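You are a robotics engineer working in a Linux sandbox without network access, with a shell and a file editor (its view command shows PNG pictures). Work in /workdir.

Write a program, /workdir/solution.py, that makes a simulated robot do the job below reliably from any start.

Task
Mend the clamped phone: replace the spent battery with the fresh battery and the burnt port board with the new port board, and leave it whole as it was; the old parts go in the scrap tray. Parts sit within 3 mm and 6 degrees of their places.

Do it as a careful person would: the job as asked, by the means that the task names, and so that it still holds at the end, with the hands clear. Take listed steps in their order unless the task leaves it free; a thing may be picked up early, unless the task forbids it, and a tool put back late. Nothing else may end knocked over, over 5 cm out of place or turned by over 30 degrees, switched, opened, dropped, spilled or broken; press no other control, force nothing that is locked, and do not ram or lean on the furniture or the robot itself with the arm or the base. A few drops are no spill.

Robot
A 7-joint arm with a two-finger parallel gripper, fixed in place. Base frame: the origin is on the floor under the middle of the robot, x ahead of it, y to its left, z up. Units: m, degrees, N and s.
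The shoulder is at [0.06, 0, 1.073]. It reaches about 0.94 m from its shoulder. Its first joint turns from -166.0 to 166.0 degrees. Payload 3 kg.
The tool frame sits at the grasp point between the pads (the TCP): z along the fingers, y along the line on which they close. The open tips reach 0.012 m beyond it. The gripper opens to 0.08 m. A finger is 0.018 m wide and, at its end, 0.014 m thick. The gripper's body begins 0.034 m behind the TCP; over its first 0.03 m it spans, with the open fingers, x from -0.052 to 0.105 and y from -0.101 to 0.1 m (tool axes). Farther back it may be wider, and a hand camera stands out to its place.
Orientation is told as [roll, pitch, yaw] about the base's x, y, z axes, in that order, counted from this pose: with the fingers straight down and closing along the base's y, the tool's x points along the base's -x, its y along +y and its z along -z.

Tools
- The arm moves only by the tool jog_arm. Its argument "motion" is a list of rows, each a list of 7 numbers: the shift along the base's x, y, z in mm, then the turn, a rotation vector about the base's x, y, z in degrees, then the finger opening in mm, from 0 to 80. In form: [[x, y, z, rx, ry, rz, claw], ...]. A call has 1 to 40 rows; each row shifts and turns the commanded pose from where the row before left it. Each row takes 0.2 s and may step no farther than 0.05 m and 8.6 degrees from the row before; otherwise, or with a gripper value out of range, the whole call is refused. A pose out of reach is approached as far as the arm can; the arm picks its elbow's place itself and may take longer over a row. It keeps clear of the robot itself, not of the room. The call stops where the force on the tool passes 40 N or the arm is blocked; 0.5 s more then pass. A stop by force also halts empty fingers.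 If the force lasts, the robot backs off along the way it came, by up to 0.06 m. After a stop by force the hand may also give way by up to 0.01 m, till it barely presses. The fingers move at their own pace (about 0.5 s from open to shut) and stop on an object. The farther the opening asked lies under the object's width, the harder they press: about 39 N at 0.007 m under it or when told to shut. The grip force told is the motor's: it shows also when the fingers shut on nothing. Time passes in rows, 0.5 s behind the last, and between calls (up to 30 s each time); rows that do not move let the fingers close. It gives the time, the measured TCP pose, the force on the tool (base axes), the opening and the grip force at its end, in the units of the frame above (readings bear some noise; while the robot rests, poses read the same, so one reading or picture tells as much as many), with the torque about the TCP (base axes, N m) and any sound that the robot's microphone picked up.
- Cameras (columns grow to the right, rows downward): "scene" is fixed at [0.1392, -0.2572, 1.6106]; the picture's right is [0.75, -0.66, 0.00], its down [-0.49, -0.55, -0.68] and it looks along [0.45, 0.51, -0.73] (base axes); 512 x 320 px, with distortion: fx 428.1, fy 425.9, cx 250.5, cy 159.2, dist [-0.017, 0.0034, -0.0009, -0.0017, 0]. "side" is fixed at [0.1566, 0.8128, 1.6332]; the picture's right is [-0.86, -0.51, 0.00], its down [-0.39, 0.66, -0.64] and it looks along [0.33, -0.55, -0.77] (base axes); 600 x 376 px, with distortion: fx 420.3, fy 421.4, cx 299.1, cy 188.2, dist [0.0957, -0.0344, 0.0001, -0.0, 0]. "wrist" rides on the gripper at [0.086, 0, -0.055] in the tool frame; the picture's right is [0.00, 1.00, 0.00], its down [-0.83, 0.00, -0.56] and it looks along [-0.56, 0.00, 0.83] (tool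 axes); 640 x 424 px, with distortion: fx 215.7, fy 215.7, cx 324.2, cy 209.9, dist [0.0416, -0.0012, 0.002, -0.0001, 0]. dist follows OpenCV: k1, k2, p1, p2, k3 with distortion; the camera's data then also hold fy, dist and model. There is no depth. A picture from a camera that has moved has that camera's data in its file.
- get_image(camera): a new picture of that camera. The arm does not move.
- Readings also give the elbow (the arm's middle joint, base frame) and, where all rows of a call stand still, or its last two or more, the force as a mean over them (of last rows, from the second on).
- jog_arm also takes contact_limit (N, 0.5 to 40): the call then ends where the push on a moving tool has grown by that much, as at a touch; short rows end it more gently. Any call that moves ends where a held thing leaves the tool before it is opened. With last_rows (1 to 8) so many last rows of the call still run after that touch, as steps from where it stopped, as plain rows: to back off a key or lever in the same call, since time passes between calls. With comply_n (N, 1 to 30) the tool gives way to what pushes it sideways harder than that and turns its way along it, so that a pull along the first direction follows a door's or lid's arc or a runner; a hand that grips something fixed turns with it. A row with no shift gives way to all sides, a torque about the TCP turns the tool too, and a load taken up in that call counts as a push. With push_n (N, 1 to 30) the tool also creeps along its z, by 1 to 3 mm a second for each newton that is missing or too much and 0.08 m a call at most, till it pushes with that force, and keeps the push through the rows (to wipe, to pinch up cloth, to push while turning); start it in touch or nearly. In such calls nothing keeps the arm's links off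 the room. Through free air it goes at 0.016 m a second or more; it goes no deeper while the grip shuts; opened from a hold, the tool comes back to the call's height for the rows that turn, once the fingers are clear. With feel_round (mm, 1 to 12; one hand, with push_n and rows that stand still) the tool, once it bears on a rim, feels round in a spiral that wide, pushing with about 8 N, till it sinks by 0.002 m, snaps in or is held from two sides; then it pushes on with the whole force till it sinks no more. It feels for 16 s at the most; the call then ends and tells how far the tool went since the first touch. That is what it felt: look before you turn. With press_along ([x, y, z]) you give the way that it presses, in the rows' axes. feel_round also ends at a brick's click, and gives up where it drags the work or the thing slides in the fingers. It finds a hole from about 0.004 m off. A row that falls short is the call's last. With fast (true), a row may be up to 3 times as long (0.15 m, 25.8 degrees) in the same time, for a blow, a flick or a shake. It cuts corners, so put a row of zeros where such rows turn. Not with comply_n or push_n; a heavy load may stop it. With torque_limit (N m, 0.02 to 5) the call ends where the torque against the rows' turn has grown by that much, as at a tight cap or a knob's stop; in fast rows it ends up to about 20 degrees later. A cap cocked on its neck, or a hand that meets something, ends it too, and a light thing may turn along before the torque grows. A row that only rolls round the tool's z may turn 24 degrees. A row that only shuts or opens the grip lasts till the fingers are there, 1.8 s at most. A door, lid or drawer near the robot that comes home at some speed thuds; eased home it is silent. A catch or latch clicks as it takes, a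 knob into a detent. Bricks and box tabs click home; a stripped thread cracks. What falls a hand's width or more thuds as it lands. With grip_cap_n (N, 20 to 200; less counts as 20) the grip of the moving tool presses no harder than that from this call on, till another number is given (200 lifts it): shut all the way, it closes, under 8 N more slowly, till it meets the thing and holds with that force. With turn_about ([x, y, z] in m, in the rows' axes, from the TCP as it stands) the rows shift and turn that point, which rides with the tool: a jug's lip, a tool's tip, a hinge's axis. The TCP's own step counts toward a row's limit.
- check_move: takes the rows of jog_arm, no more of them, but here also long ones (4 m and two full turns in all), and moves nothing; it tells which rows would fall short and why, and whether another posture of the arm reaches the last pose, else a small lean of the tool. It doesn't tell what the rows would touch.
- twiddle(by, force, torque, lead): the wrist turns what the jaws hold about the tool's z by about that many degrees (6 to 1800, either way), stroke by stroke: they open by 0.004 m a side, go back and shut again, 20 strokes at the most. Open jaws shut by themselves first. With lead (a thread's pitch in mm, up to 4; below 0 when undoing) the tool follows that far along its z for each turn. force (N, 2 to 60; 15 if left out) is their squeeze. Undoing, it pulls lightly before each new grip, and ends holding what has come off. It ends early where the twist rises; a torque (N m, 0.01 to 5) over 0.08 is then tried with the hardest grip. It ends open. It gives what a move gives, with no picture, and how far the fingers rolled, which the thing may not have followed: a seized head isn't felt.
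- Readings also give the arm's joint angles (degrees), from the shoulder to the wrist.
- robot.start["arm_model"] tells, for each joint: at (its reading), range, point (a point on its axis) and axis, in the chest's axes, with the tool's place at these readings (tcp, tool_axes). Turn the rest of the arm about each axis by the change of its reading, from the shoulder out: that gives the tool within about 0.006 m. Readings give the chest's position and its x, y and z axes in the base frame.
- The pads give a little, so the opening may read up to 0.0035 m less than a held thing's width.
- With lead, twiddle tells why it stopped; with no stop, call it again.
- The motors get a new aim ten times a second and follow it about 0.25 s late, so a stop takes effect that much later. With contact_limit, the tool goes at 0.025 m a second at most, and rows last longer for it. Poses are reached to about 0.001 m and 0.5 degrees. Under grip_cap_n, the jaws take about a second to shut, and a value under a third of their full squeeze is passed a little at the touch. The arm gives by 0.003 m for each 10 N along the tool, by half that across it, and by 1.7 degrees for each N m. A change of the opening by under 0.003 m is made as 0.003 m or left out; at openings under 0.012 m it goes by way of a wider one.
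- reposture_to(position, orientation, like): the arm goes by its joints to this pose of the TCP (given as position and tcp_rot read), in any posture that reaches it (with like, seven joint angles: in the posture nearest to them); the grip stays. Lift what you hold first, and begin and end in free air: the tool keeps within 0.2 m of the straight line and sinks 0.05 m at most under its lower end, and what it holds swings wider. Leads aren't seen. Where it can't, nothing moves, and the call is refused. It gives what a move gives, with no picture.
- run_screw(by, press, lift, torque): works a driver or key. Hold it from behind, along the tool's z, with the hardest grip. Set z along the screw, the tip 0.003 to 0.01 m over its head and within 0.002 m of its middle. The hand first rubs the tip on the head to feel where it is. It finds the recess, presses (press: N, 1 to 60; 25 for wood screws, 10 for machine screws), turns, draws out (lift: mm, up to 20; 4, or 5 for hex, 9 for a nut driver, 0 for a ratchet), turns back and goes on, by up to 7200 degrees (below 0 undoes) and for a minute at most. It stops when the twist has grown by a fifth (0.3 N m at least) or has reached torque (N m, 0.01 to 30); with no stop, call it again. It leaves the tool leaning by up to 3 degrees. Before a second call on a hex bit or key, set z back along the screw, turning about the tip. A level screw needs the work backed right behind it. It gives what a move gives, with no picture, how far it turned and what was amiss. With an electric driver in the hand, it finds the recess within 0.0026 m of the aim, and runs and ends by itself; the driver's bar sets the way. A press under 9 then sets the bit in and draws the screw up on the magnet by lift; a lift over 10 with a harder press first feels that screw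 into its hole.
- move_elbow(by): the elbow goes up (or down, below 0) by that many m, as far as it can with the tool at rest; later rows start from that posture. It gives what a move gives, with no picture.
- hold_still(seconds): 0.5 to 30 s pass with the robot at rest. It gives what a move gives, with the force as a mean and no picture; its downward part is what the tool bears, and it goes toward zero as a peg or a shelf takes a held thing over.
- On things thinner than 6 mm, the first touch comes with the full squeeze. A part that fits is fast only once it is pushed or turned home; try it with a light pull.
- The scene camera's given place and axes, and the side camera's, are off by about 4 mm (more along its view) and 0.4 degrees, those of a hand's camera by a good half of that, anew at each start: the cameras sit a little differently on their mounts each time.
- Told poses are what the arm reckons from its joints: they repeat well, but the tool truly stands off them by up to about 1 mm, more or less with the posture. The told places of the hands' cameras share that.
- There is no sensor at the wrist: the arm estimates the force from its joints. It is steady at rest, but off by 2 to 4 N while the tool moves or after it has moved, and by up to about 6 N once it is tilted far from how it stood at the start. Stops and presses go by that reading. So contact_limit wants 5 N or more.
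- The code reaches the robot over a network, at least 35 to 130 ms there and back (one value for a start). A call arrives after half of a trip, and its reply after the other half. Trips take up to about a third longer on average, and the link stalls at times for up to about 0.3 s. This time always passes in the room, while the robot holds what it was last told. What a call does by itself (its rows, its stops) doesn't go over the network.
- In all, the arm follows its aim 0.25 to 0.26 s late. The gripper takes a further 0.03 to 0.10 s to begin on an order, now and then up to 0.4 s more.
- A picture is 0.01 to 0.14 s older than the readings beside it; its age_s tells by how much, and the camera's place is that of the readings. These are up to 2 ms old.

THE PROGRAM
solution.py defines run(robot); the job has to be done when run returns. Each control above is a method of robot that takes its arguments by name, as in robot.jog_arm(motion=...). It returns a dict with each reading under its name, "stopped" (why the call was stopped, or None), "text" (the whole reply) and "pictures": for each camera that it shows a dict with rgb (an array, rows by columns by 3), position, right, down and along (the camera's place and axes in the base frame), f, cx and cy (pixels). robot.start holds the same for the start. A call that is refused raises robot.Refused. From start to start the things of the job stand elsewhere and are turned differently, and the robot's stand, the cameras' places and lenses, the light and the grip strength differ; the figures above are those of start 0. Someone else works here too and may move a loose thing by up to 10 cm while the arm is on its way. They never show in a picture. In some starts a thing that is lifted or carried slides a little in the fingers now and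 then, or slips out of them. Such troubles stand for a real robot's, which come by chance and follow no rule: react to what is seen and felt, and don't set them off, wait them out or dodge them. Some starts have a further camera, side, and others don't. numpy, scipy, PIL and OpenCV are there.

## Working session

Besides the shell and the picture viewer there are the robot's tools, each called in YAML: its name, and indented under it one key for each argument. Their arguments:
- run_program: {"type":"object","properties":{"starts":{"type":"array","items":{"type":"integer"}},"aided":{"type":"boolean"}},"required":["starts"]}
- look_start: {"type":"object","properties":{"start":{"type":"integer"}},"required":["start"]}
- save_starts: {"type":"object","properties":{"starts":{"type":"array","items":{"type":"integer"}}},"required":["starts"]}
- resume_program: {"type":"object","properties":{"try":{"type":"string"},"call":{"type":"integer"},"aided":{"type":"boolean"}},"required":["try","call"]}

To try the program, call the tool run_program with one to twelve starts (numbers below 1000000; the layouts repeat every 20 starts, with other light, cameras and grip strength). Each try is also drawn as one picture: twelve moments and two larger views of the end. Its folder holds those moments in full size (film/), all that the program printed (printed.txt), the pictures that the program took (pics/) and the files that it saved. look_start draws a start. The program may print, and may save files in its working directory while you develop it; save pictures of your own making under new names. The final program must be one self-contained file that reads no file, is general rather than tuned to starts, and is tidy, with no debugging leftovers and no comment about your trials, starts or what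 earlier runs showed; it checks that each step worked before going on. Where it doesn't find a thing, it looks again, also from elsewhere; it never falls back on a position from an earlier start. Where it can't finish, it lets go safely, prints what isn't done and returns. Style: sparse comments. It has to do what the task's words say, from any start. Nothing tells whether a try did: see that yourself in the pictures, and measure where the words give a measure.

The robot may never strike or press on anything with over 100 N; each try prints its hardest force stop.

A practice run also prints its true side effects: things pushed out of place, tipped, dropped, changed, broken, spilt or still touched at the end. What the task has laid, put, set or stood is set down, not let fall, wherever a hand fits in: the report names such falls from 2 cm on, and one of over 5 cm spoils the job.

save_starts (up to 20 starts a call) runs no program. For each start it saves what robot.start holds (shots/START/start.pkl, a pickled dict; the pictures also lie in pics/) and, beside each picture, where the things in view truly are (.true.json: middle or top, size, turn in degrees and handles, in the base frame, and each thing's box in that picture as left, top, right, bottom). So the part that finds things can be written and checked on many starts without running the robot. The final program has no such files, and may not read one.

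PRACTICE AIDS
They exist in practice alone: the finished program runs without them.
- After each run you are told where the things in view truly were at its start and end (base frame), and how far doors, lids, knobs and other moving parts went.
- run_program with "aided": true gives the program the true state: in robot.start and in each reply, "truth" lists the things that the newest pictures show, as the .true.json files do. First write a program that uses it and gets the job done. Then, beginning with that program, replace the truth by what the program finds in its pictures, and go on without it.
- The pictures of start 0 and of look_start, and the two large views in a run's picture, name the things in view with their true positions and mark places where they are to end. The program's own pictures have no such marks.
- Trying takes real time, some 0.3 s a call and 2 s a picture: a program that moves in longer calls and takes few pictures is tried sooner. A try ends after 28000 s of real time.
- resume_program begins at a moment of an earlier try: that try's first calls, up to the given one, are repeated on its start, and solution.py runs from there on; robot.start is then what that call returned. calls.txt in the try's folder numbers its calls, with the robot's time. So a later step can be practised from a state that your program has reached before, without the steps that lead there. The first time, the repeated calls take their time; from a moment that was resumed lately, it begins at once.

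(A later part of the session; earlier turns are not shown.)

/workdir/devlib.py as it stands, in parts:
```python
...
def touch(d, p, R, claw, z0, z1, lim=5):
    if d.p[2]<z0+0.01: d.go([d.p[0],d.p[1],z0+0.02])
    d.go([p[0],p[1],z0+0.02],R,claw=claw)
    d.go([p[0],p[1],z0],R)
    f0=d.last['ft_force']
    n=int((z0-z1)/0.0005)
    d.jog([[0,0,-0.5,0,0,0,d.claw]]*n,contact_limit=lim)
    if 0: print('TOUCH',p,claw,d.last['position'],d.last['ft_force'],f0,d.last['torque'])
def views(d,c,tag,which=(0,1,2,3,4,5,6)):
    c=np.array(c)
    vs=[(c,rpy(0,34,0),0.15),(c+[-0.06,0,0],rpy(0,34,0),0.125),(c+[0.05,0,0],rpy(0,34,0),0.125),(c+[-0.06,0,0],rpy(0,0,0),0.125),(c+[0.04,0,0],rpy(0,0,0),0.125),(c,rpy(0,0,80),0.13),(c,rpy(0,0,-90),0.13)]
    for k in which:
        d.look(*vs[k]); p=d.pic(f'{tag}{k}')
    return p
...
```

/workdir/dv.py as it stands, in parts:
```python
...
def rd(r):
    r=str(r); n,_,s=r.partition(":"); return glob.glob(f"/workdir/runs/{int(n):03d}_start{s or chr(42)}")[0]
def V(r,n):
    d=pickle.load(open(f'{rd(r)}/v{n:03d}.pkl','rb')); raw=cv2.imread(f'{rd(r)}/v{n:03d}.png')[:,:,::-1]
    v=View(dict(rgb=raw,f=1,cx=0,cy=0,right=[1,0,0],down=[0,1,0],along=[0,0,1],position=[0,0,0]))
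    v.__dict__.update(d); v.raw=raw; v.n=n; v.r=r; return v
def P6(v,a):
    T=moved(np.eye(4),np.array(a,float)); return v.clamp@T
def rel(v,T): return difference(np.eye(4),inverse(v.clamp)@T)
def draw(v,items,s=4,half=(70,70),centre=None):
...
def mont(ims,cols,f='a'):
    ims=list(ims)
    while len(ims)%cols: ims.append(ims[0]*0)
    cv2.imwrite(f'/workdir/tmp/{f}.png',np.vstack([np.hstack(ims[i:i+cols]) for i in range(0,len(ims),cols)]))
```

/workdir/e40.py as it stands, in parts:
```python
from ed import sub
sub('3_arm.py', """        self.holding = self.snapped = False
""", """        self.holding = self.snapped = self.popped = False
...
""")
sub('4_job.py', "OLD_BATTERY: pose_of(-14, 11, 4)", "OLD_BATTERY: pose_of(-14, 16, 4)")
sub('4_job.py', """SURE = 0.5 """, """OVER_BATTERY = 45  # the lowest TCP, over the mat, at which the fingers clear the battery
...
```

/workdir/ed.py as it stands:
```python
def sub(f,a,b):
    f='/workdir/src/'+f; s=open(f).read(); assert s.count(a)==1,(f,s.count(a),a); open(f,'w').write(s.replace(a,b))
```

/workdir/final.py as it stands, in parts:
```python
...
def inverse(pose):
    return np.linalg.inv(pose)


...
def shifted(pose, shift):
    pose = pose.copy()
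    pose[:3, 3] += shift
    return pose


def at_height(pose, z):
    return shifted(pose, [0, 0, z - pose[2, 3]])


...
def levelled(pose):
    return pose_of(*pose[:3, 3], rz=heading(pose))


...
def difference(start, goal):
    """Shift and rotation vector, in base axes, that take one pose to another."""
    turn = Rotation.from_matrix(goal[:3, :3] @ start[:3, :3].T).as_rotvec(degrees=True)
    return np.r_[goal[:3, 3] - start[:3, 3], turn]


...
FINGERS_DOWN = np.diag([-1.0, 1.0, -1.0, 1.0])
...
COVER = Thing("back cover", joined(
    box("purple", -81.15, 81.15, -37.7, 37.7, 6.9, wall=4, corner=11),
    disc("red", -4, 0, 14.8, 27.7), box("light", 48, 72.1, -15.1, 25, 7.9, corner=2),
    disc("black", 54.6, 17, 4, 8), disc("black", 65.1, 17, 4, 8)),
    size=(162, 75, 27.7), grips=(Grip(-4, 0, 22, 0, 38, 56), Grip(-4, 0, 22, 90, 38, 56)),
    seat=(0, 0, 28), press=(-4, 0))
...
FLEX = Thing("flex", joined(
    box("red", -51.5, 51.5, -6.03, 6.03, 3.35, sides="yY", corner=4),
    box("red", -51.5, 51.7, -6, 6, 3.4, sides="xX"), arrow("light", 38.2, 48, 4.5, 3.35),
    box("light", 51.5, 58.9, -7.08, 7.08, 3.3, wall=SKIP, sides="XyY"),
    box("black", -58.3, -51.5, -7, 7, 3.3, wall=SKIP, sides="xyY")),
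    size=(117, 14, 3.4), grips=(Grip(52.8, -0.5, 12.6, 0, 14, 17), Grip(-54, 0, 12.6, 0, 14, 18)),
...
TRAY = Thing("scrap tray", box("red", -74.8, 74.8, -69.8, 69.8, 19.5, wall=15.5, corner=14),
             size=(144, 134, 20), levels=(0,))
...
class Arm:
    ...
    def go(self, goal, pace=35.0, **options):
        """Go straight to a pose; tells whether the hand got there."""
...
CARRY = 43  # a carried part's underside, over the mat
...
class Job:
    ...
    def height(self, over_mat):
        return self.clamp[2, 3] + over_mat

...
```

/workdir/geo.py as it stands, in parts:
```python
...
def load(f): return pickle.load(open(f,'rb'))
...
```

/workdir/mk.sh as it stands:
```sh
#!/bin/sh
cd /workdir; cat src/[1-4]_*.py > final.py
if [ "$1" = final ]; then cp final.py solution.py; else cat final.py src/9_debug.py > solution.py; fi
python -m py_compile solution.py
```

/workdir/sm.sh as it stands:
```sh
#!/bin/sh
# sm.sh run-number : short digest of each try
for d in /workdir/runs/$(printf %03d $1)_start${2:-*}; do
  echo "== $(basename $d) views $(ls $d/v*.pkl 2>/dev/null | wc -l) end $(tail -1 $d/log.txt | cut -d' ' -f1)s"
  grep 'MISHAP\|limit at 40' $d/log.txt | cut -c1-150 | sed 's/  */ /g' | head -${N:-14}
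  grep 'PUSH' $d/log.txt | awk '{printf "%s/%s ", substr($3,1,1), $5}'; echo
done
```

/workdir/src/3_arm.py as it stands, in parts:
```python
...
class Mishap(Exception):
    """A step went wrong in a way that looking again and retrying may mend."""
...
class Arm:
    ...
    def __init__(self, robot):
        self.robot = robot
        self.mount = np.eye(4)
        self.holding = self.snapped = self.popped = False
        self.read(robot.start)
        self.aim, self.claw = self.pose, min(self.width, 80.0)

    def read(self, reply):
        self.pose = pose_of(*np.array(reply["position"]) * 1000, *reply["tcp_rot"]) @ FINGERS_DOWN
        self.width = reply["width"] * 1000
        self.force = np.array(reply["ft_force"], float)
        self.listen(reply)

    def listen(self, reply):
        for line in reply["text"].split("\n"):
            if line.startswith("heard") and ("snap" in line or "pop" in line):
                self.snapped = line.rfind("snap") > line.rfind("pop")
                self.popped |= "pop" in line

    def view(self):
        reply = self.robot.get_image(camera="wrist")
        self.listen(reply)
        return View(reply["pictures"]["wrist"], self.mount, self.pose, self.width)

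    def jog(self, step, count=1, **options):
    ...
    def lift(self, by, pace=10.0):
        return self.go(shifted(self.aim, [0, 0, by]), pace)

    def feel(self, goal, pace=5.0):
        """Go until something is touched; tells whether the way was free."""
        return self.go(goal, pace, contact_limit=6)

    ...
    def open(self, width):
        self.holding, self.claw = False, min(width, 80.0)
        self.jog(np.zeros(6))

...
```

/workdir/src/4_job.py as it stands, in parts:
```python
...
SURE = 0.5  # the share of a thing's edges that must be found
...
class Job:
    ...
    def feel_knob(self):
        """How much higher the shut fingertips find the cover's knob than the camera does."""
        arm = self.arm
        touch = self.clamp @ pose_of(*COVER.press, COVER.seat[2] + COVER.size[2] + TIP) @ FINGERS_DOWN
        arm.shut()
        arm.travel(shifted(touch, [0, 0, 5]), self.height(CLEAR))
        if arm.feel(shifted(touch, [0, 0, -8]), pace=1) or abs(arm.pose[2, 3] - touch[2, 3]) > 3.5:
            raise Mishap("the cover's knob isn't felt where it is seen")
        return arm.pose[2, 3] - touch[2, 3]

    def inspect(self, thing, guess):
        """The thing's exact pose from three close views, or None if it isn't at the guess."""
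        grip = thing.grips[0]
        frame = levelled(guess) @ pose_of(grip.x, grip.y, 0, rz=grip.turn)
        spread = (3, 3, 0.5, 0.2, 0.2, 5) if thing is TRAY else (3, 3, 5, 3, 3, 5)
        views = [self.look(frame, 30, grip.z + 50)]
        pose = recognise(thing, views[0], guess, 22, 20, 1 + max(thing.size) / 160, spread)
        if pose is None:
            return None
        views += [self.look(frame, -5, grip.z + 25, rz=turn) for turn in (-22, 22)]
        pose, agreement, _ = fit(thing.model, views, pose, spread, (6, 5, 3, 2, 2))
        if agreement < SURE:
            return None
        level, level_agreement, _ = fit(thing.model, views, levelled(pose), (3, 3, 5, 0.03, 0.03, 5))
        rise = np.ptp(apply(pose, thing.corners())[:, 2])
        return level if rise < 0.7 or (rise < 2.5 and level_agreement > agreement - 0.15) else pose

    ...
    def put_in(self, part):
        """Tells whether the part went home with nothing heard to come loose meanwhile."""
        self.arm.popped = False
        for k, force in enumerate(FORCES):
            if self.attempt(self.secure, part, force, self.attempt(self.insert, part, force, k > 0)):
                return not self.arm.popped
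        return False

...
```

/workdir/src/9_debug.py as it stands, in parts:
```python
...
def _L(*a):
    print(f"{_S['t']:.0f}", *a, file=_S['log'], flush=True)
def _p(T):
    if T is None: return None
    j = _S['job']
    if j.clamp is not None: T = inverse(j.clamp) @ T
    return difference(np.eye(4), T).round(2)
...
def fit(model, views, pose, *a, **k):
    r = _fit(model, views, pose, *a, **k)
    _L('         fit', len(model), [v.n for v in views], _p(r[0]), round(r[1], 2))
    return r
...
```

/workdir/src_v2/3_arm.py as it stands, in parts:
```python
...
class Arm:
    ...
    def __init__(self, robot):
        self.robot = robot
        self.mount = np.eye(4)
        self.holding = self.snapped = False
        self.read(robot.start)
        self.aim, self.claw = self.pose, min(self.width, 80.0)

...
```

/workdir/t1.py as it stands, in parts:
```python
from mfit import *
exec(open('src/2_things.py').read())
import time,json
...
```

```bash
cd /workdir && f() { grep -v ' fit ' runs/024_start$1/log.txt | awk -v a=$2 -v b=$3 '$1>=a && $1<=b' | cut -c1-150 | sed 's/  */ /g'; }; echo 10; awk '/IN new port/{f=1} /IN fresh battery True/{f=0} f' runs/024_start10/log.txt | grep -v ' fit ' | cut -c1-130 | sed 's/  */ /g' | head -50; echo 11; f 11 345 380; echo 14; grep -B4 -A12 'MISHAP' runs/024_start14/log.txt | cut -c1-130 | sed 's/  */ /g'
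```

```text
10
311 IN new port board True
318 LOC fresh battery [-29.29 216.36 11.55 0. -0. 15.51]
318 OFF fresh battery [231.29 -15.45]
324 straddle True [-28.85 216.55 25.2 0.28 0.14 15.72] depth 3.2
326 shut [-29.35 216.75 24.2 0.01 -0.1 15.62] 54.8
328 HAND fresh battery [-29.86 216.73 21.43 -0.19 -0.15 15.66] change [0.36 0.35 0.94 0.09 0.09 0.18]
328 PICKED fresh battery
331 HAND fresh battery [-11.15 0.76 41.87 0.02 -0.18 0.02] change [ 0.02 -0.11 -0.37 0.13 0.04 -0.03]
333 HAND fresh battery [-11.39 0.2 33.64 0.02 -0.18 -0.09] change [-0.01 -0.03 0.08 0.1 -0.11 -0.02]
334 HAND fresh battery [-10.79 0.19 29.53 0.05 -0.16 -0.09] change [-0.21 -0.11 -0.11 0.02 0.02 0. ]
335 push from [-10.67 0.46 42.4 -0. -0.1 -0.08]
336 jog [-10.77 0.36 41.1 -0. -0.1 -0.08] F [ 1.8 -0.3 -1.1] w 54.8 
336 jog [-10.87 0.26 40.5 -0. -0.1 -0.08] F [ 1.6 -0.4 -0.8] w 54.8 
337 jog [-10.77 0.26 40.4 -0. -0.1 -0.08] F [ 1.3 -0.3 1.5] w 54.8 
338 jog [-10.57 0.26 40.4 -0. -0.1 -0.08] F [ 0.7 -0.5 3.8] w 54.8 
338 HAND fresh battery [-10.48 0.16 27.52 0.08 -0.23 -0.04] change [ 0.31 0.17 0.09 0.04 -0.07 0.05]
338 OFF fresh battery [0.54 0.77]
339 jog [-9.97 0.46 40.4 -0. -0.2 -0.08] F [ 0.1 -0.5 6. ] w 54.8 
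340 jog [-9.97 0.56 40.4 0.1 0.1 -0.08] F [ 1.2 -1. 8.8] w 54.8 
340 jog [-9.97 0.56 40.3 0.1 0.1 -0.08] F [ 0.3 -1.2 11.8] w 54.8 
341 jog [-10.47 0.16 39.4 0. 0. -0.08] F [-2. -2. 15.7] w 55.0 heard: snap 
342 jog [-10.37 0.16 39.6 0. 0. -0.08] F [ 1.1 -1.5 2.1] w 54.8 heard: pop 
342 PUSH False peak 16.9 sank 2.8
343 jog [-10.27 0.16 39.6 0. 0. -0.08] F [ 1.2 -1.3 2.8] w 63.0 heard: snap 
350 LOC fresh battery [-10.64 0.31 26.72 -0. -0. -0.28]
350 OFF fresh battery [ 0.57 -0.27]
350 IN fresh battery False
356 LOC new port board [-69.15 -0.07 26.8 -0. -0. 0.09]
356 OFF new port board [ 0.18 -0.2 ]
361 LOC new port board [-69.18 -0.05 26.81 -0. -0. 0.13]
361 OFF new port board [ 0.23 -0.19]
361 IN new port board True
369 LOC fresh battery [-10.7 0.25 26.72 -0. -0. -0.23]
369 OFF fresh battery [ 0.45 -0.27]
374 LOC fresh battery [-10.68 0.27 26.71 -0. -0.01 -0.19]
374 OFF fresh battery [ 0.44 -0.28]
11
346 LOC fresh battery [-10.81 0.13 26.68 0. -0. -0.22]
346 OFF fresh battery [ 0.33 -0.32]
346 IN fresh battery True
352 LOC flex [ 0.09 -136.09 5.1 2.03 2.64 0.67]
352 OFF flex [124.83 -20.97]
359 straddle True [ 53.18 -136.42 15. 2.18 2.62 0.97] depth 3.1
360 shut [ 53.38 -137.12 15.7 1.89 2.61 0.48] 0.0
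360 MISHAP the flex isn't well between the fingers [ 53.38 -137.12 15.7 1.89 2.61 0.48]
368 LOC flex [ 1.75 -136.43 0.31 0. 0. 1.8 ]
368 OFF flex [126.27 -28.69]
373 LOC flex [ 2.04 -136.52 0.04 0. -0. 1.76]
380 straddle True [ 54.59 -134.63 12.1 -0.1 -0.1 1.92] depth 3.3
14
358 fit 83 [128, 129, 130] [ 0.81 -134.21 -0.29 0. 0. 0.1 ] 0.88
358 LOC flex [ 0.81 -134.21 -0.29 0. 0. 0.1 ]
358 OFF flex [122.31 -29.29]
363 fit 83 [131] [ -0.26 -135.09 -0.37 0. 0.01 -0.08] 0.06
363 MISHAP the flex has moved [ 53.59 -134.86 18.5 0. -0.2 0.1 ]
367 fit 83 [132] [ 10.57 -140.37 1.21 -0.3 6.32 -0.51] 0.4
367 fit 83 [132] [ 18.67 -140.32 5.85 -0.82 -1.15 0.07] 0.52
367 fit 83 [132] [ 12.23 -132.43 -3.44 -0.21 4.29 -13.29] 0.26
370 fit 83 [132, 133, 134] [ 20.68 -140.64 2.1 -1.67 1.04 0.24] 0.35
372 fit 83 [135] [ 60.23 -140.04 8.66 -0.14 2.5 0.12] 0.97
372 fit 83 [135] [ 58.36 -139.85 13.82 -0.94 -0.48 -179.85] 0.53
372 fit 83 [135] [ 41.35 -139.98 13.06 -0.67 2.74 0.18] 0.57
372 fit 83 [135] [ 47.21 -139.67 18.71 -0.28 1.69 0.2 ] 0.91
372 fit 83 [135] [ 47.97 -139.53 20.62 1.84 -0.3 -179.64] 0.53
372 fit 83 [135] [ 33.78 -139.68 18.62 -0.13 1.63 0.17] 0.52
372 fit 83 [135] [ 43.16 -139.41 23.43 0.34 3.45 0.06] 0.89
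372 fit 83 [135] [ 52.94 -139.36 23.27 0.4 -0.95 0.43] 0.55
```

```bash
cd /workdir && for d in runs/024_start*; do echo == $d; awk '/IN fresh battery True/{f=1} /IN flex/{f=0} f' $d/log.txt | grep -v ' fit ' | grep 'straddle\|PUSH\|jog\|LOC\|OFF\|MISHAP' | cut -c1-100 | sed 's/  */ /g' | head -16; done
```

```text
== runs/024_start10
379 LOC flex [ 0.68 -134.29 -0.02 0. 0. -0.1 ]
379 OFF flex [122.39 -29.02]
386 straddle True [ 52.68 -134.62 13.1 -0.1 -0. 0.12] depth 2.3
395 OFF flex [0.53 3.13]
403 LOC flex [-12.12 -12.27 30.05 0. -0. 0.37]
403 OFF flex [0.65 1.06]
409 jog [ 39.94 -12.52 48.2 0. 0. 0.52] F [-0.4 -0.3 -0.1] w 0.0 
410 jog [ 40.24 -12.42 47. 0. 0. 0.52] F [-0.4 0.1 -0.3] w 0.0 
411 jog [ 40.14 -12.32 46.2 0. 0. 0.52] F [ 0.1 0. -0.3] w 0.0 
412 jog [ 40.24 -12.42 44.9 0. 0. 0.52] F [-0.2 0.2 -0.4] w 0.0 
412 jog [ 40.34 -12.32 44.6 0. 0. 0.52] F [0. 0.4 1.5] w 0.0 
413 jog [ 40.34 -12.32 44.5 0. 0. 0.52] F [-1.4 0.2 4.4] w 0.0 
413 OFF flex [0.68 1.6 ]
414 jog [ 40.44 -12.42 44.5 0. 0. 0.02] F [-1.8 -0.4 4.2] w 0.0 
414 OFF flex [0.44 1.75]
415 jog [ 40.54 -12.42 44.4 0. -0.1 0.02] F [-0.3 -1.5 5.6] w 0.0 heard: snap 
== runs/024_start11
352 LOC flex [ 0.09 -136.09 5.1 2.03 2.64 0.67]
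352 OFF flex [124.83 -20.97]
359 straddle True [ 53.18 -136.42 15. 2.18 2.62 0.97] depth 3.1
360 MISHAP the flex isn't well between the fingers [ 53.38 -137.12 15.7 1.89 2.61 0.48]
368 LOC flex [ 1.75 -136.43 0.31 0. 0. 1.8 ]
368 OFF flex [126.27 -28.69]
373 LOC flex [ 2.04 -136.52 0.04 0. -0. 1.76]
380 straddle True [ 54.59 -134.63 12.1 -0.1 -0.1 1.92] depth 3.3
388 OFF flex [0.41 3.56]
397 LOC flex [-11.85 -12.47 30.1 -0. 0. 0.67]
397 OFF flex [1.16 1.11]
403 jog [ 40.46 -11.68 47.6 0.1 -0.1 0.82] F [-0.2 -0.4 -1.4] w 0.0 
403 jog [ 40.36 -11.58 46.6 0.1 -0.1 0.82] F [-0.2 -0.2 -1.4] w 0.0 
404 jog [ 40.66 -11.69 45.6 0.1 -0.1 0.82] F [ 0.1 0.2 -1.3] w 0.0 
405 jog [ 40.56 -11.88 44.9 0.1 -0.1 0.82] F [ 0.1 -0.3 -1.4] w 0.0 
406 jog [ 40.66 -11.89 44.7 0.1 -0.1 0.82] F [-0.2 -0.5 0.8] w 0.0 
== runs/024_start12
369 LOC flex [ 1.18 -135.44 -0.14 0. -0. 0.33]
369 OFF flex [123.77 -29.14]
376 straddle True [ 53.46 -135.23 11.9 -0.2 -0.1 0.51] depth 3.4
385 OFF flex [1.17 4.07]
386 OFF flex [0.28 3.83]
395 LOC flex [-11.8 -12.09 30.06 -0. -0.01 -0.06]
395 OFF flex [0.21 1.06]
401 jog [ 40.81 -11.88 47.6 -0.2 0. -0.09] F [-1.9 -2.4 2.5] w 0.0 
402 jog [ 40.81 -11.98 46.4 -0.2 0. -0.09] F [-3.1 0.6 3.1] w 0.0 
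402 jog [ 40.71 -11.88 45.7 -0.2 0. -0.09] F [-3.1 0.7 2.9] w 0.0 
403 jog [ 40.71 -11.88 44.8 -0.2 0. -0.09] F [-3.2 -0.7 2.5] w 0.0 
404 jog [ 40.81 -11.88 44.4 -0.2 0. -0.09] F [-2.1 -1.4 3.6] w 0.0 heard: snap 
405 jog [ 40.81 -11.88 44.4 -0.2 0. -0.09] F [-2.1 -1.3 2.5] w 0.0 
405 PUSH True peak 3.4 sank 4.6
412 LOC flex [-11.81 -11.98 28.92 -0. -0. -0.17]
412 OFF flex [ 0.22 -0.07]
== runs/024_start13
355 LOC flex [ 1.67 -134.12 0.03 0. 0. 0.13]
355 OFF flex [122.26 -28.97]
362 straddle True [ 53.86 -134.13 11.5 -0. 0.1 0.15] depth 3.9
370 OFF flex [0.6 3.73]
371 OFF flex [0.2 3.97]
380 LOC flex [-11.8 -12. 30.11 0. -0.01 0.06]
380 OFF flex [0.21 1.11]
386 jog [ 40.76 -12.04 47.7 0. 0. -0.05] F [ 0. 0.7 -3.1] w 0.0 
386 jog [ 40.76 -12.14 46.6 0. 0. -0.05] F [ 0.9 1.4 -2.5] w 0.0 
387 jog [ 40.76 -11.94 45.6 0. 0. -0.05] F [ 1.6 1.9 -1.2] w 0.0 
388 jog [ 40.96 -11.94 44.8 0. 0. -0.05] F [-0.2 -0.9 2. ] w 0.0 
388 OFF flex [0.37 2.5 ]
389 jog [ 40.16 -12.24 44.7 -0. -0.1 -0.05] F [2.2 0.2 1.3] w 0.0 
390 jog [ 40.36 -12.24 44.2 0. 0. -0.05] F [1.2 0.3 4.9] w 0.0 heard: snap 
390 jog [ 40.46 -12.24 44.4 0. 0. -0.05] F [ 2.3 0.6 -0.1] w 0.0 
390 PUSH True peak 7.7 sank 4.2
== runs/024_start14
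358 LOC flex [ 0.81 -134.21 -0.29 0. 0. 0.1 ]
358 OFF flex [122.31 -29.29]
363 MISHAP the flex has moved [ 53.59 -134.86 18.5 0. -0.2 0.1 ]
377 LOC flex [ 67.57 -140.86 -0.35 0. -0. 0.37]
377 OFF flex [129.24 -29.35]
382 LOC flex [ 67.58 -140.67 -0.19 0. -0. 0.29]
389 straddle True [ 119.98 -140.78 12. -0.1 -0.1 0.3 ] depth 3.2
399 OFF flex [0.42 3.35]
407 LOC flex [-11.84 -11.91 30.14 -0. -0. -0.09]
407 OFF flex [0.18 1.15]
413 jog [ 40.42 -11.34 47.7 -0.1 0.1 -0. ] F [-0.7 0. 2.2] w 0.0 
414 jog [ 40.42 -11.24 46.8 -0.1 0.1 -0. ] F [-1.3 -0.2 1.8] w 0.0 
414 jog [ 40.32 -11.34 45.8 -0.1 0.1 -0. ] F [-0.6 -0.4 1.9] w 0.0 
415 jog [ 40.62 -11.34 44.8 -0.1 0.1 -0. ] F [-0.9 -0.7 2.5] w 0.0 
416 jog [ 40.62 -11.24 44.6 -0.1 0.1 -0. ] F [-1. -0.7 4.7] w 0.0 
417 jog [ 40.62 -11.24 44.5 -0.1 0.1 -0. ] F [-2. -1.1 7.3] w 0.0 
== runs/024_start9
359 LOC flex [ 1.8 -134.29 -0.36 -0. 0. -0.01]
359 OFF flex [122.31 -29.36]
365 straddle True [ 55.44 -135.07 11.8 0.3 -0.1 0.15] depth 3.2
375 OFF flex [0.98 4.12]
376 OFF flex [0.4 4.06]
384 LOC flex [-11.75 -11.74 30.09 0. -0. 0.23]
384 OFF flex [0.5 1.1]
390 jog [ 40.02 -11.51 47.5 0.2 0. 0.45] F [ 0.8 0.1 -0.3] w 0.0 
391 jog [ 40.01 -11.31 46.4 0.2 0. 0.45] F [0.5 0.1 0.3] w 0.0 
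392 jog [ 40.21 -11.41 45.6 0.2 0. 0.45] F [0.2 0.2 0.4] w 0.0 
392 jog [ 40.01 -11.11 44.7 0.2 0. 0.45] F [-0.1 -0.2 0.2] w 0.0 
393 jog [ 40.11 -11.01 44.5 0.2 0. 0.45] F [-0.2 0.1 2.3] w 0.0 
394 jog [ 40.11 -11.01 44.4 0.2 0. 0.45] F [-1.2 -0.1 4.9] w 0.0 
394 OFF flex [0.66 1.58]
395 jog [ 39.81 -11.21 44.5 0.2 -0. -0.15] F [0.7 0.2 4.8] w 0.0 
395 OFF flex [0.53 1.83]
```

```bash
cd /workdir && grep -B8 '^352 *LOC flex' runs/024_start11/log.txt | cut -c1-130 | sed 's/  */ /g'; grep 'LOC flex' runs/024_start11/log.txt | head -3; for d in runs/024*; do grep -h ' LOC ' $d/log.txt -B1 | grep fit | awk '{print $NF}' | sort -n | head -3 | tr '\n' ' '; echo; done
```

```text
346 LOC fresh battery [-10.81 0.13 26.68 0. -0. -0.22]
346 OFF fresh battery [ 0.33 -0.32]
346 IN fresh battery True
347 fit 83 [127] [ 0.08 -136.19 6.02 -0.01 3.45 0.17] 1.0
347 fit 83 [127] [ 0.18 -136.24 5.69 -0.27 3.62 0.21] 1.0
347 fit 83 [127] [ 2.37 -142.3 -1.51 1.6 0.18 8.31] 0.53
352 fit 83 [127, 128, 129] [ 0.09 -136.09 5.1 2.03 2.64 0.67] 0.62
352 fit 83 [127, 128, 129] [ -0.21 -136. 3.38 0. 0. 0.14] 0.54
352 LOC flex [ 0.09 -136.09 5.1 2.03 2.64 0.67]
165   LOC flex [-11.76 -12.13  28.93   0.     0.    -0.02]
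188   LOC flex [   2.03 -134.79   -0.16    0.      0.      0.23]
352   LOC flex [   0.09 -136.09    5.1     2.03    2.64    0.67]
0.78 0.81 0.82 
0.54 0.72 0.73 
0.75 0.75 0.81 
0.77 0.78 0.84 
0.69 0.82 0.84 
0.78 0.82 0.85 
```

```bash
cd /workdir && cat > e41.py <<'E'
from ed import sub
sub('3_arm.py', """        self.holding = self.snapped = self.popped = False
""", """        self.holding = self.snapped = False
        self.sounds = Counter()
""")
sub('3_arm.py', """                self.popped |= "pop" in line
""", """                self.sounds.update(snap=line.count("snap"), pop=line.count("pop"))
""")
sub('4_job.py', """        self.arm.popped = False
""", """        self.arm.sounds.clear()
""")
sub('4_job.py', """                return not self.arm.popped
""", """                return self.arm.sounds["pop"] < max(self.arm.sounds["snap"], 1)
""")
sub('4_job.py', """        if arm.feel(shifted(touch, [0, 0, -8]), pace=1) or abs(arm.pose[2, 3] - touch[2, 3]) > 3.5:
            raise Mishap("the cover's knob isn't felt where it is seen")
        return arm.pose[2, 3] - touch[2, 3]
""", """        if arm.feel(shifted(touch, [0, 0, -8]), pace=1) or abs(arm.pose[2, 3] - touch[2, 3]) > 4:
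            raise Mishap("the cover's knob isn't felt where it is seen")
        arm.lift(-2.5)
        return arm.pose[2, 3] - touch[2, 3]
""")
sub('4_job.py', """        pose, agreement, _ = fit(thing.model, views, pose, spread, (6, 5, 3, 2, 2))
        if agreement < SURE:
            return None
        level""", """        sight = (pose - views[0].pose)[:3, 3]
        starts = [shifted(levelled(pose), sight * dz / sight[2]) for dz in (-5, 5) if thing is not TRAY]
        pose, agreement, _ = max((fit(thing.model, views, start, spread, (6, 5, 3, 2, 2))
                                  for start in (pose, *starts)), key=lambda found: found[1])
        if agreement < SURE:
            return None
        level""")
E
python e41.py && ./mk.sh && cat > t32.py <<'E'
from dv import *
import time
vs=[V('24:11',n) for n in (127,128,129)]
pose=P6(vs[0],[0.08,-136.19,6.02,0,3.45,0.17])
sight=(pose-vs[0].pose)[:3,3]
for st in [pose]+[shifted(levelled(pose),sight*dz/sight[2]) for dz in (-5,0,5)]:
    t=time.time(); p,a,_=fit(FLEX.model,vs,st,(3,3,5,3,3,5),(6,5,3,2,2)); print(rel(vs[0],p),a,time.time()-t)
E
python t32.py
```

```text
[   0.05 -136.11    5.2     1.87    2.74    0.76] 0.6175278706683053 0.025687456130981445
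[   1.86 -135.22   -0.04    1.7     0.26    0.22] 0.6387402624146551 0.017470359802246094
[   1.85 -135.2    -0.05    1.69    0.22    0.29] 0.6290709725302508 0.017388105392456055
[  -0.39 -136.19    5.62    1.75    2.23    0.47] 0.6324018005631928 0.01777958869934082
```

```bash
cd /workdir && cat > t32.py <<'E'
from dv import *
vs=[V('24:11',n) for n in (127,128,129)]
for v in vs:
    p,a,_=fit(FLEX.model,[v],P6(v,[2.03,-134.8,-0.16,0,0,0.2]),(3,3,0.1,.1,.1,5),(6,5,3,2,2)); print(rel(v,p),a, rel(v,v.tool@FINGERS_DOWN))
p=P6(vs[0],[1.86,-135.2,0,0,0,0.2])
mont([draw(v,[(FLEX.model,p)],s=2,half=(110,150)) for v in vs],3)
E
python t32.py
```

```text
[   1.39 -136.06   -0.16   -0.      0.     -0.02] 0.8928571428571429 [  84.78 -135.62   83.8     0.2     0.3    -0.08]
[   2.19 -135.2    -0.26   -0.      0.05    0.37] 0.8157894736842105 [  50.09 -133.31   84.2    -0.12   -0.08  -21.68]
[   1.8  -134.76   -0.14    0.      0.      0.18] 0.8157894736842105 [  49.98 -136.71   84.5    -0.2    -0.04   22.12]
```

View /workdir/tmp/a.png

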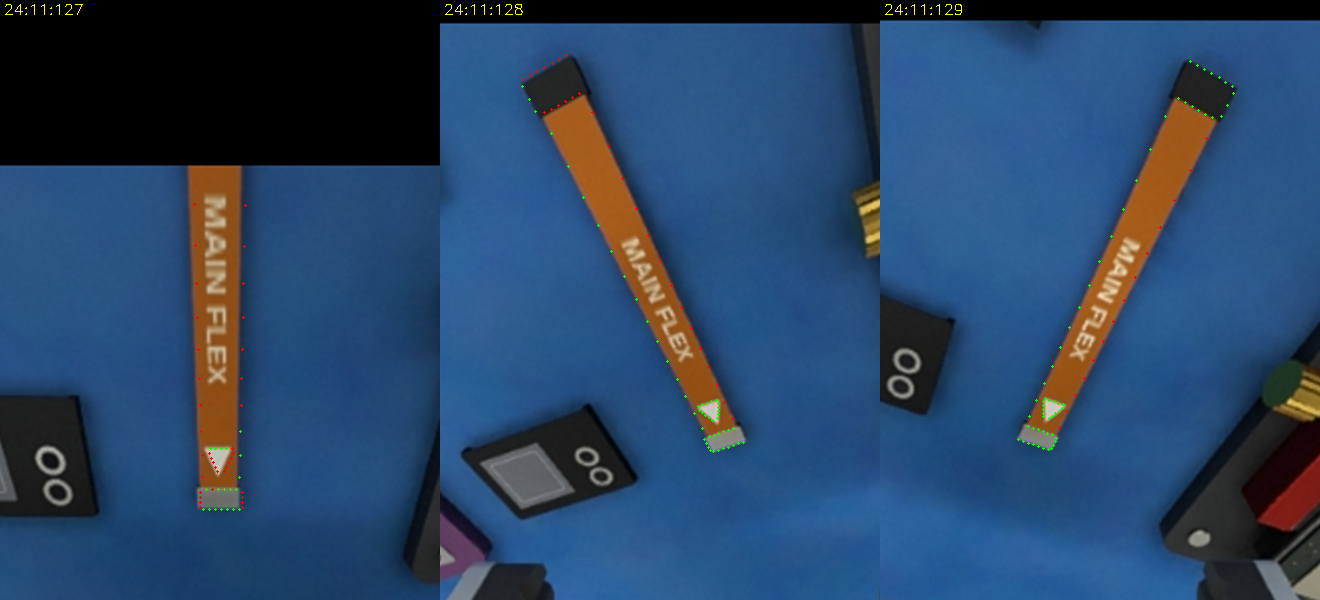

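```bash
cd /workdir && cat > t33.py <<'E'
from dv import *
for r in ['24:11','24:10','24:13']:
    N=len(glob.glob(rd(r)+'/v*.pkl')); D=[]
    for n in range(1,N+1):
        d=pickle.load(open(f'{rd(r)}/v{n:03d}.pkl','rb')); D.append((inverse(d['tool'])@d['told'])[:3,3])
    D=np.array(D); D-=np.median(D,0); e=np.linalg.norm(D,axis=1)
    print(r,np.percentile(e,[50,75,90,97,100]),[(i+1,round(e[i],2)) for i in np.argsort(-e)[:8]], e[126])
E
python t33.py; ls runs/024_start11/pics | head -3; python - <<'E'
import json,glob
fs=sorted(glob.glob('/workdir/runs/024_start11/pics/*wrist.json'))
print(len(fs)); 
for f in fs[124:131]: print(f[-16:], json.load(open(f)).get('age_s'))
E
```

```text
24:11 [0.32 0.46 0.69 0.99 1.12] [(np.int64(10), np.float64(1.12)), (np.int64(108), np.float64(1.11)), (np.int64(104), np.float64(1.08)), (np.int64(88), np.float64(1.03)), (np.int64(90), np.float64(1.02)), (np.int64(93), np.float64(1.0)), (np.int64(107), np.float64(0.98)), (np.int64(106), np.float64(0.98))] 0.6369245752038646
24:10 [0.35 0.5  0.78 0.97 1.33] [(np.int64(90), np.float64(1.33)), (np.int64(5), np.float64(1.32)), (np.int64(14), np.float64(1.25)), (np.int64(113), np.float64(1.16)), (np.int64(13), np.float64(1.07)), (np.int64(132), np.float64(1.02)), (np.int64(129), np.float64(0.97)), (np.int64(93), np.float64(0.95))] 0.6482814118322191
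24:13 [0.34 0.46 0.65 0.86 1.2 ] [(np.int64(78), np.float64(1.2)), (np.int64(35), np.float64(1.01)), (np.int64(5), np.float64(0.96)), (np.int64(113), np.float64(0.9)), (np.int64(93), np.float64(0.89)), (np.int64(80), np.float64(0.86)), (np.int64(3), np.float64(0.86)), (np.int64(156), np.float64(0.85))] 0.32048386280790736
000_scene.json
000_scene.png
000_side.json
196
s/363_wrist.json 0.082
s/366_wrist.json 0.112
s/368_wrist.json 0.108
s/370_wrist.json 0.109
s/372_wrist.json 0.087
s/374_wrist.json 0.113
s/377_wrist.json 0.101
```

```bash
cd /workdir && cat > e42.py <<'E'
from ed import sub
sub('3_arm.py', """    def view(self):
        reply = self.robot.get_image(camera="wrist")
""", """    def view(self):
        \"\"\"A wrist picture, taken once the arm has settled.\"\"\"
        self.read(self.robot.hold_still(seconds=0.5))
        reply = self.robot.get_image(camera="wrist")
""")
E
python e42.py && ./mk.sh
```

```text
(no output)
```

run_program:
  starts: [15,16,17,18,19,0]

```text
start 15: the program ran to its end; ended at 760 s after 715 calls; force stops 0; side effects: none; picture: runs/025_start15/film.png
truly, at the start (base frame, m): new port board middle [0.155, 0.584, 0.757], turned -16.0 degrees; fresh battery middle [0.178, 0.665, 0.757], turned -16.0 degrees; purple back cover middle [0.279, 0.492, 0.784], turned -45.0 degrees; scrap top [0.016, 0.726, 0.746], turned 45.0 degrees
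truly, at the end (base frame, m): new port board middle [0.23, 0.443, 0.772], turned -45.0 degrees; fresh battery middle [0.275, 0.487, 0.772], turned -45.0 degrees; purple back cover middle [0.279, 0.492, 0.784], turned -45.0 degrees; spent battery middle [-0.002, 0.731, 0.749], turned -45.0 degrees; burnt port board middle [0.02, 0.676, 0.749], turned -135.0 degrees; scrap top [0.016, 0.726, 0.746], turned 45.0 degrees; spares board middle [0.171, 0.639, 0.748], turned -16.0 degrees; phone leaflet middle [0.577, 0.644, 0.873], turned -49.0 degrees; scrap tray middle [0.016, 0.726, 0.752], turned 45.0 degrees
The phone is mended.

start 16: the program ran to its end; ended at 740 s after 702 calls; force stops 0; side effects: none; picture: runs/025_start16/film.png
truly, at the start (base frame, m): new port board middle [0.632, 0.39, 0.757], turned -110.0 degrees; fresh battery middle [0.711, 0.362, 0.757], turned -110.0 degrees; purple back cover middle [0.695, 0.2, 0.784], turned -90.0 degrees; scrap top [0.675, 0.552, 0.746], turned 0.0 degrees; spares board middle [0.686, 0.371, 0.748], turned -110.0 degrees
truly, at the end (base frame, m): new port board middle [0.626, 0.2, 0.772], turned -90.0 degrees; fresh battery middle [0.689, 0.2, 0.772], turned -90.0 degrees; purple back cover middle [0.695, 0.2, 0.784], turned -90.0 degrees; spent battery middle [0.668, 0.568, 0.749], turned -89.0 degrees; burnt port board middle [0.642, 0.514, 0.749], turned -180.0 degrees; scrap top [0.675, 0.552, 0.746], turned 0.0 degrees; spares board middle [0.686, 0.371, 0.748], turned -110.0 degrees; phone leaflet middle [1.04, 0.291, 0.873], turned -86.0 degrees; scrap tray middle [0.675, 0.552, 0.752], turned 0.0 degrees
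The phone is mended.

start 17: the program ran to its end; ended at 787 s after 737 calls; force stops 0; side effects: none; picture: runs/025_start17/film.png
truly, at the start (base frame, m): new port board middle [0.638, 0.423, 0.757], turned -114.0 degrees; fresh battery middle [0.714, 0.389, 0.757], turned -114.0 degrees; purple back cover middle [0.645, 0.2, 0.784], turned -90.0 degrees; scrap top [0.625, 0.552, 0.746], turned 0.0 degrees; scrap tray middle [0.625, 0.552, 0.752], turned 0.0 degrees
truly, at the end (base frame, m): new port board middle [0.576, 0.2, 0.772], turned -90.0 degrees; fresh battery middle [0.639, 0.2, 0.772], turned -90.0 degrees; purple back cover middle [0.645, 0.2, 0.784], turned -90.0 degrees; spent battery middle [0.615, 0.569, 0.749], turned -90.0 degrees; burnt port board middle [0.591, 0.515, 0.749], turned -180.0 degrees; scrap top [0.625, 0.552, 0.746], turned 0.0 degrees; spares board middle [0.69, 0.4, 0.748], turned -114.0 degrees; phone leaflet middle [0.999, 0.215, 0.873], turned -86.0 degrees; scrap tray middle [0.625, 0.552, 0.752], turned 0.0 degrees
the back cover has moved; trying again
The phone is mended.

start 18: the program ran to its end; ended at 728 s after 728 calls; force stops 0; side effects: none; picture: runs/025_start18/film.png
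truly, at the start (base frame, m): new port board middle [0.577, 0.285, 0.757], turned -104.0 degrees; fresh battery middle [0.659, 0.266, 0.757], turned -104.0 degrees; purple back cover middle [0.645, 0.1, 0.784], turned -90.0 degrees; scrap top [0.625, 0.452, 0.746], turned 0.0 degrees
truly, at the end (base frame, m): new port board middle [0.576, 0.1, 0.772], turned -90.0 degrees; fresh battery middle [0.639, 0.1, 0.772], turned -90.0 degrees; purple back cover middle [0.645, 0.1, 0.784], turned -90.0 degrees; spent battery middle [0.616, 0.468, 0.749], turned -90.0 degrees; burnt port board middle [0.592, 0.413, 0.749], turned 180.0 degrees; scrap top [0.625, 0.452, 0.746], turned 0.0 degrees; spares board middle [0.633, 0.272, 0.748], turned -104.0 degrees; phone leaflet middle [0.979, 0.052, 0.873], turned -97.0 degrees; scrap tray middle [0.625, 0.452, 0.752], turned 0.0 degrees
the back cover has moved; trying again
The phone is mended.

start 19: the program ran to its end; ended at 829 s after 772 calls; force stops 0; side effects: none; picture: runs/025_start19/film.png
truly, at the start (base frame, m): new port board middle [0.686, 0.254, 0.757], turned -87.0 degrees; fresh battery middle [0.77, 0.259, 0.757], turned -87.0 degrees; purple back cover middle [0.695, 0.05, 0.784], turned -90.0 degrees; scrap top [0.675, 0.402, 0.746], turned 0.0 degrees
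truly, at the end (base frame, m): new port board middle [0.626, 0.05, 0.772], turned -90.0 degrees; fresh battery middle [0.689, 0.05, 0.772], turned -90.0 degrees; purple back cover middle [0.695, 0.05, 0.784], turned -90.0 degrees; spent battery middle [0.667, 0.418, 0.749], turned -90.0 degrees; burnt port board middle [0.642, 0.364, 0.749], turned 180.0 degrees; scrap top [0.675, 0.402, 0.746], turned 0.0 degrees; spares board middle [0.743, 0.257, 0.748], turned -87.0 degrees; phone leaflet middle [1.015, 0.17, 0.873], turned -85.0 degrees; scrap tray middle [0.675, 0.402, 0.752], turned 0.0 degrees
the part slipped out of the fingers; trying again
the flex has moved; trying again
The phone is mended.

start 0: the program ran to its end; ended at 756 s after 706 calls; force stops 0; side effects: none; picture: runs/025_start0/film.png
truly, at the start (base frame, m): new port board middle [0.474, 0.408, 0.757], turned -93.0 degrees; fresh battery middle [0.558, 0.404, 0.757], turned -93.0 degrees; purple back cover middle [0.595, 0.2, 0.784], turned -90.0 degrees; scrap top [0.575, 0.552, 0.746], turned 0.0 degrees
truly, at the end (base frame, m): new port board middle [0.526, 0.2, 0.772], turned -90.0 degrees; fresh battery middle [0.589, 0.2, 0.772], turned -90.0 degrees; purple back cover middle [0.595, 0.2, 0.784], turned -90.0 degrees; spent battery middle [0.566, 0.569, 0.749], turned -90.0 degrees; burnt port board middle [0.542, 0.514, 0.749], turned -180.0 degrees; scrap top [0.575, 0.552, 0.746], turned 0.0 degrees; spares board middle [0.531, 0.405, 0.748], turned -93.0 degrees; phone leaflet middle [0.926, 0.113, 0.873], turned -82.0 degrees; scrap tray middle [0.575, 0.552, 0.752], turned 0.0 degrees
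the back cover doesn't show between the fingers; trying again
The phone is mended.
```

```bash
cd /workdir && ./sm.sh 25 && grep -h 'KNOB' runs/025*/log.txt | awk '{print $3+$4, $0}'; sed -i "s/\['24:11','24:10','24:13'\]/['25:0','25:17']/" t33.py; python t33.py | cut -c1-60; grep -B10 -A14 'MISHAP' runs/025_start0/log.txt | cut -c1-130 | sed 's/  */ /g'
```

```text
== 025_start0 views 187 end 751s
123 MISHAP the back cover doesn't show between the fingers [ -4.98 -293.37 65.1 -0.4 0. -0.16]
T/10.5 T/16.8 T/9.4 T/10.8 T/9.3 T/13.8 
== 025_start15 views 187 end 756s
T/6.1 T/20.0 T/0.5 T/16.4 T/13.7 T/18.8 
== 025_start16 views 185 end 736s
T/2.1 T/16.5 T/8.9 T/19.3 T/4.0 T/14.0 
== 025_start17 views 196 end 783s
708 MISHAP the back cover has moved [ -4.41 -293.69 42.1 0.1 -0.1 0.21]
T/3.0 T/8.5 T/6.0 T/16.5 T/8.4 T/21.5 
== 025_start18 views 194 end 725s
656 MISHAP the back cover has moved [ -3.95 -295.07 43.2 -0. 0.1 0.33]
T/6.1 T/12.9 T/6.7 T/10.6 T/3.8 T/20.1 
== 025_start19 views 203 end 824s
486 MISHAP the part slipped out of the fingers [-12.3 0.52 55.8 -0.2 -0.1 0.08]
567 MISHAP the flex has moved [ 53.98 -136. 18.2 0.4 -0. -0.12]
T/2.6 T/6.8 T/4.2 T/15.2 T/14.0 T/21.4 
742.8 46 KNOB 0.28 742.52 [-3.  -0.2  6. ]
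742.9 45 KNOB 1.19 741.71 [-2.3 -2.7  6.4]
742.5 43 KNOB 0.39 742.11 [-2.4 -0.7  6.8]
742.5 46 KNOB 0.46 742.04 [-1.7 -0.4  8.4]
742.7 42 KNOB 1.01 741.69 [-1.4 -0.4  4.6]
742.8 46 KNOB 0.62 742.18 [-2.3  0.1  5.1]
25:0 [0.27 0.37 0.54 0.71 1.18] [(np.int64(83), np.float64(1
25:17 [0.26 0.35 0.46 0.6  0.82] [(np.int64(113), np.float64
116 shut [-3.39 0.64 49.8 0. 0. -0.06] 37.4
118 jog [-4.19 1.13 58.7 0. 0.1 -0.06] F [-0.3 0.3 -1.6] w 36.7 heard: pop 
119 fit 122 [30] [ 0.03 0.13 0.31 -0. -0.01 0.03] 0.96
119 fit 170 [30] [ 0.29 0.47 35.93 0.16 0. 0.01] 0.91
119 HAND back cover [ 0.29 0.47 35.93 0.16 0. 0.01] change [ 0.31 0.09 -0.66 0.14 0.06 0.04]
119 PICKED back cover
123 fit 170 [31] [ -2.18 -294.31 42.11 -0.16 0.32 -0.27] 0.21
123 fit 170 [31] [ -3.3 -286.48 42.69 1.07 0.38 2.63] 0.26
123 fit 170 [31] [ -3.14 -292.78 42.37 1.67 0.19 3.79] 0.17
123 fit 170 [31] [ -3.28 -299.06 42.26 -1.09 0.08 -2.72] 0.18
123 MISHAP the back cover doesn't show between the fingers [ -4.98 -293.37 65.1 -0.4 0. -0.16]
128 jog [ -4.78 -293.47 31. -0.4 0. -0.16] F [-0.5 0.3 2. ] w 34.3 stopped in row 19: the force on the too
133 fit 170 [32] [ -1.42 -293.99 -0.6 -0.02 0.06 0.48] 1.0
133 fit 170 [32] [ -1.4 -293.98 -0.62 -0.03 0.05 0.47] 1.0
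133 fit 170 [32] [ -1.4 -293.98 -0.62 -0.03 0.05 0.47] 1.0
139 fit 170 [32, 33, 34] [ -1.38 -294.04 -0.63 -0.01 0.05 0.47] 1.0
139 fit 170 [32, 33, 34] [ -1.38 -294.04 -0.63 -0.01 0.05 0.47] 1.0
139 fit 170 [32, 33, 34] [ -1.39 -294.04 -0.62 -0.02 0.05 0.47] 1.0
139 fit 170 [32, 33, 34] [ -1.37 -294.04 -0.66 -0. 0.01 0.47] 1.0
139 LOC back cover [ -1.37 -294.04 -0.66 -0. 0.01 0.47]
139 OUT back cover
142 SPOT loudspeaker [ -56. -205. 0. 0. 0. 0.]
146 fit 122 [36] [ 0.07 -0.17 -0.3 -0. 0.02 -0.01] 0.99
146 fit 90 [36] [-68.24 -0.03 27.2 -0.04 1.07 0.24] 0.99
146 fit 90 [36] [-64.11 -0.9 26.9 -0.86 0.48 -15.23] 0.31
```

```bash
cd /workdir && cat > t32.py <<'E'
from dv import *
vs=[V('25:0',n) for n in (30,31)]
ps=[P6(vs[0],[0.29,0.47,35.93,0.16,0,0]),P6(vs[0],[-2.18,-294.31,42.11,0,0,0])]
mont([draw(v,[(COVER.model,p)],s=1,half=(320,212),centre=(320,212)) for v,p in zip(vs,ps)],2)
print([v.opening for v in vs])
E
python t32.py
```

```text
[36.7, 34.3]
```

View /workdir/tmp/a.png

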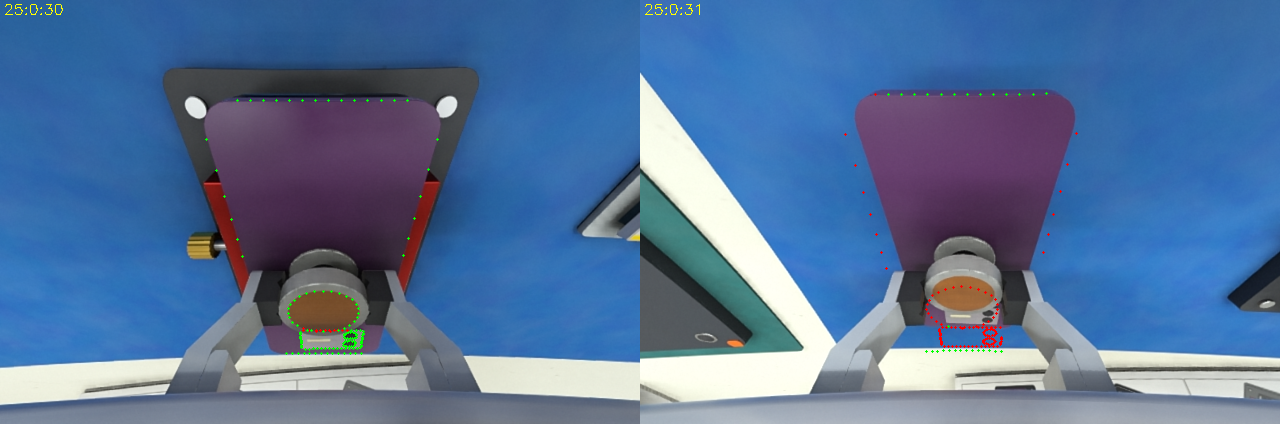

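```bash
cd /workdir && python - <<'E'
from ed import sub
sub('2_things.py','size=(162, 75, 27.7)','size=(162, 75, 28.4)')
E
cat > src/9_drop.py <<'E'

_rng = np.random.default_rng(); _dropped = set(); _carry = Job.carry
_WHO = None
def _dcarry(self, part, held, goal):
    arm = self.arm; key = (part.name, goal is self.seats[part])
    if key in _dropped or (_WHO and part.name not in _WHO): return _carry(self, part, held, goal)
    _dropped.add(key)
    hand = at_height(goal, self.height(CARRY)) @ inverse(held)
    arm.go(at_height(arm.aim, hand[2, 3]), pace=20)
    step = difference(arm.aim, hand) * _rng.uniform(0.1, 0.95)
    n = int(max(np.linalg.norm(step[:3]) / 35, np.linalg.norm(step[3:]) / 7)) + 1
    row = [float(x) for x in step / n]; w = arm.width + 8
    arm.read(self.robot.jog_arm(motion=[row + [0.0]] * (n - 1) + [row + [w]]))
    arm.aim, arm.claw, arm.holding = arm.pose, w, False
    self.last[part] = at_height(levelled(arm.pose @ held), self.height(10))
    _L('DROP', part.name, _p(arm.pose @ held))
    raise Mishap('test drop')
Job.carry = _dcarry
E
cat > mk.sh <<'E'
#!/bin/sh
cd /workdir; cat src/[1-4]_*.py > final.py
if [ "$1" = final ]; then cp final.py solution.py; elif [ "$1" = drop ]; then cat final.py src/9_debug.py src/9_drop.py > solution.py; else cat final.py src/9_debug.py > solution.py; fi
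python -m py_compile solution.py
E
cat > dr.sh <<'E'
#!/bin/sh
# digest of drop tests: each drop, the first place found after it, and the mishaps until the step ended
for d in /workdir/runs/$(printf %03d $1)_start${2:-*}; do
  echo "== $(basename $d) $(tail -1 $d/printed.txt | cut -c1-90)"
  grep -v ' fit \|jog\|test drop' $d/log.txt | sed 's/  */ /g; s/\.[0-9]*//g' | awk '
   /DROP/{if(s)print s; s=$0; nm=$3; got=0; m=0; next}
   s&&/LOC/&&!got&&$3==nm{sub(/^[^[]*/,""); s=s" -> "$0; got=1; next}
   s&&/MISHAP/{m++}
   s&&/^[0-9]* (OUT|IN) /{print s, (m?"m="m:""); s=""}
   END{if(s)print s, "m="m, "END"}' | awk -v all="$ALL" 'all||/m=/'
done
E
chmod +x dr.sh; ./mk.sh drop
```

```text
(no output)
```

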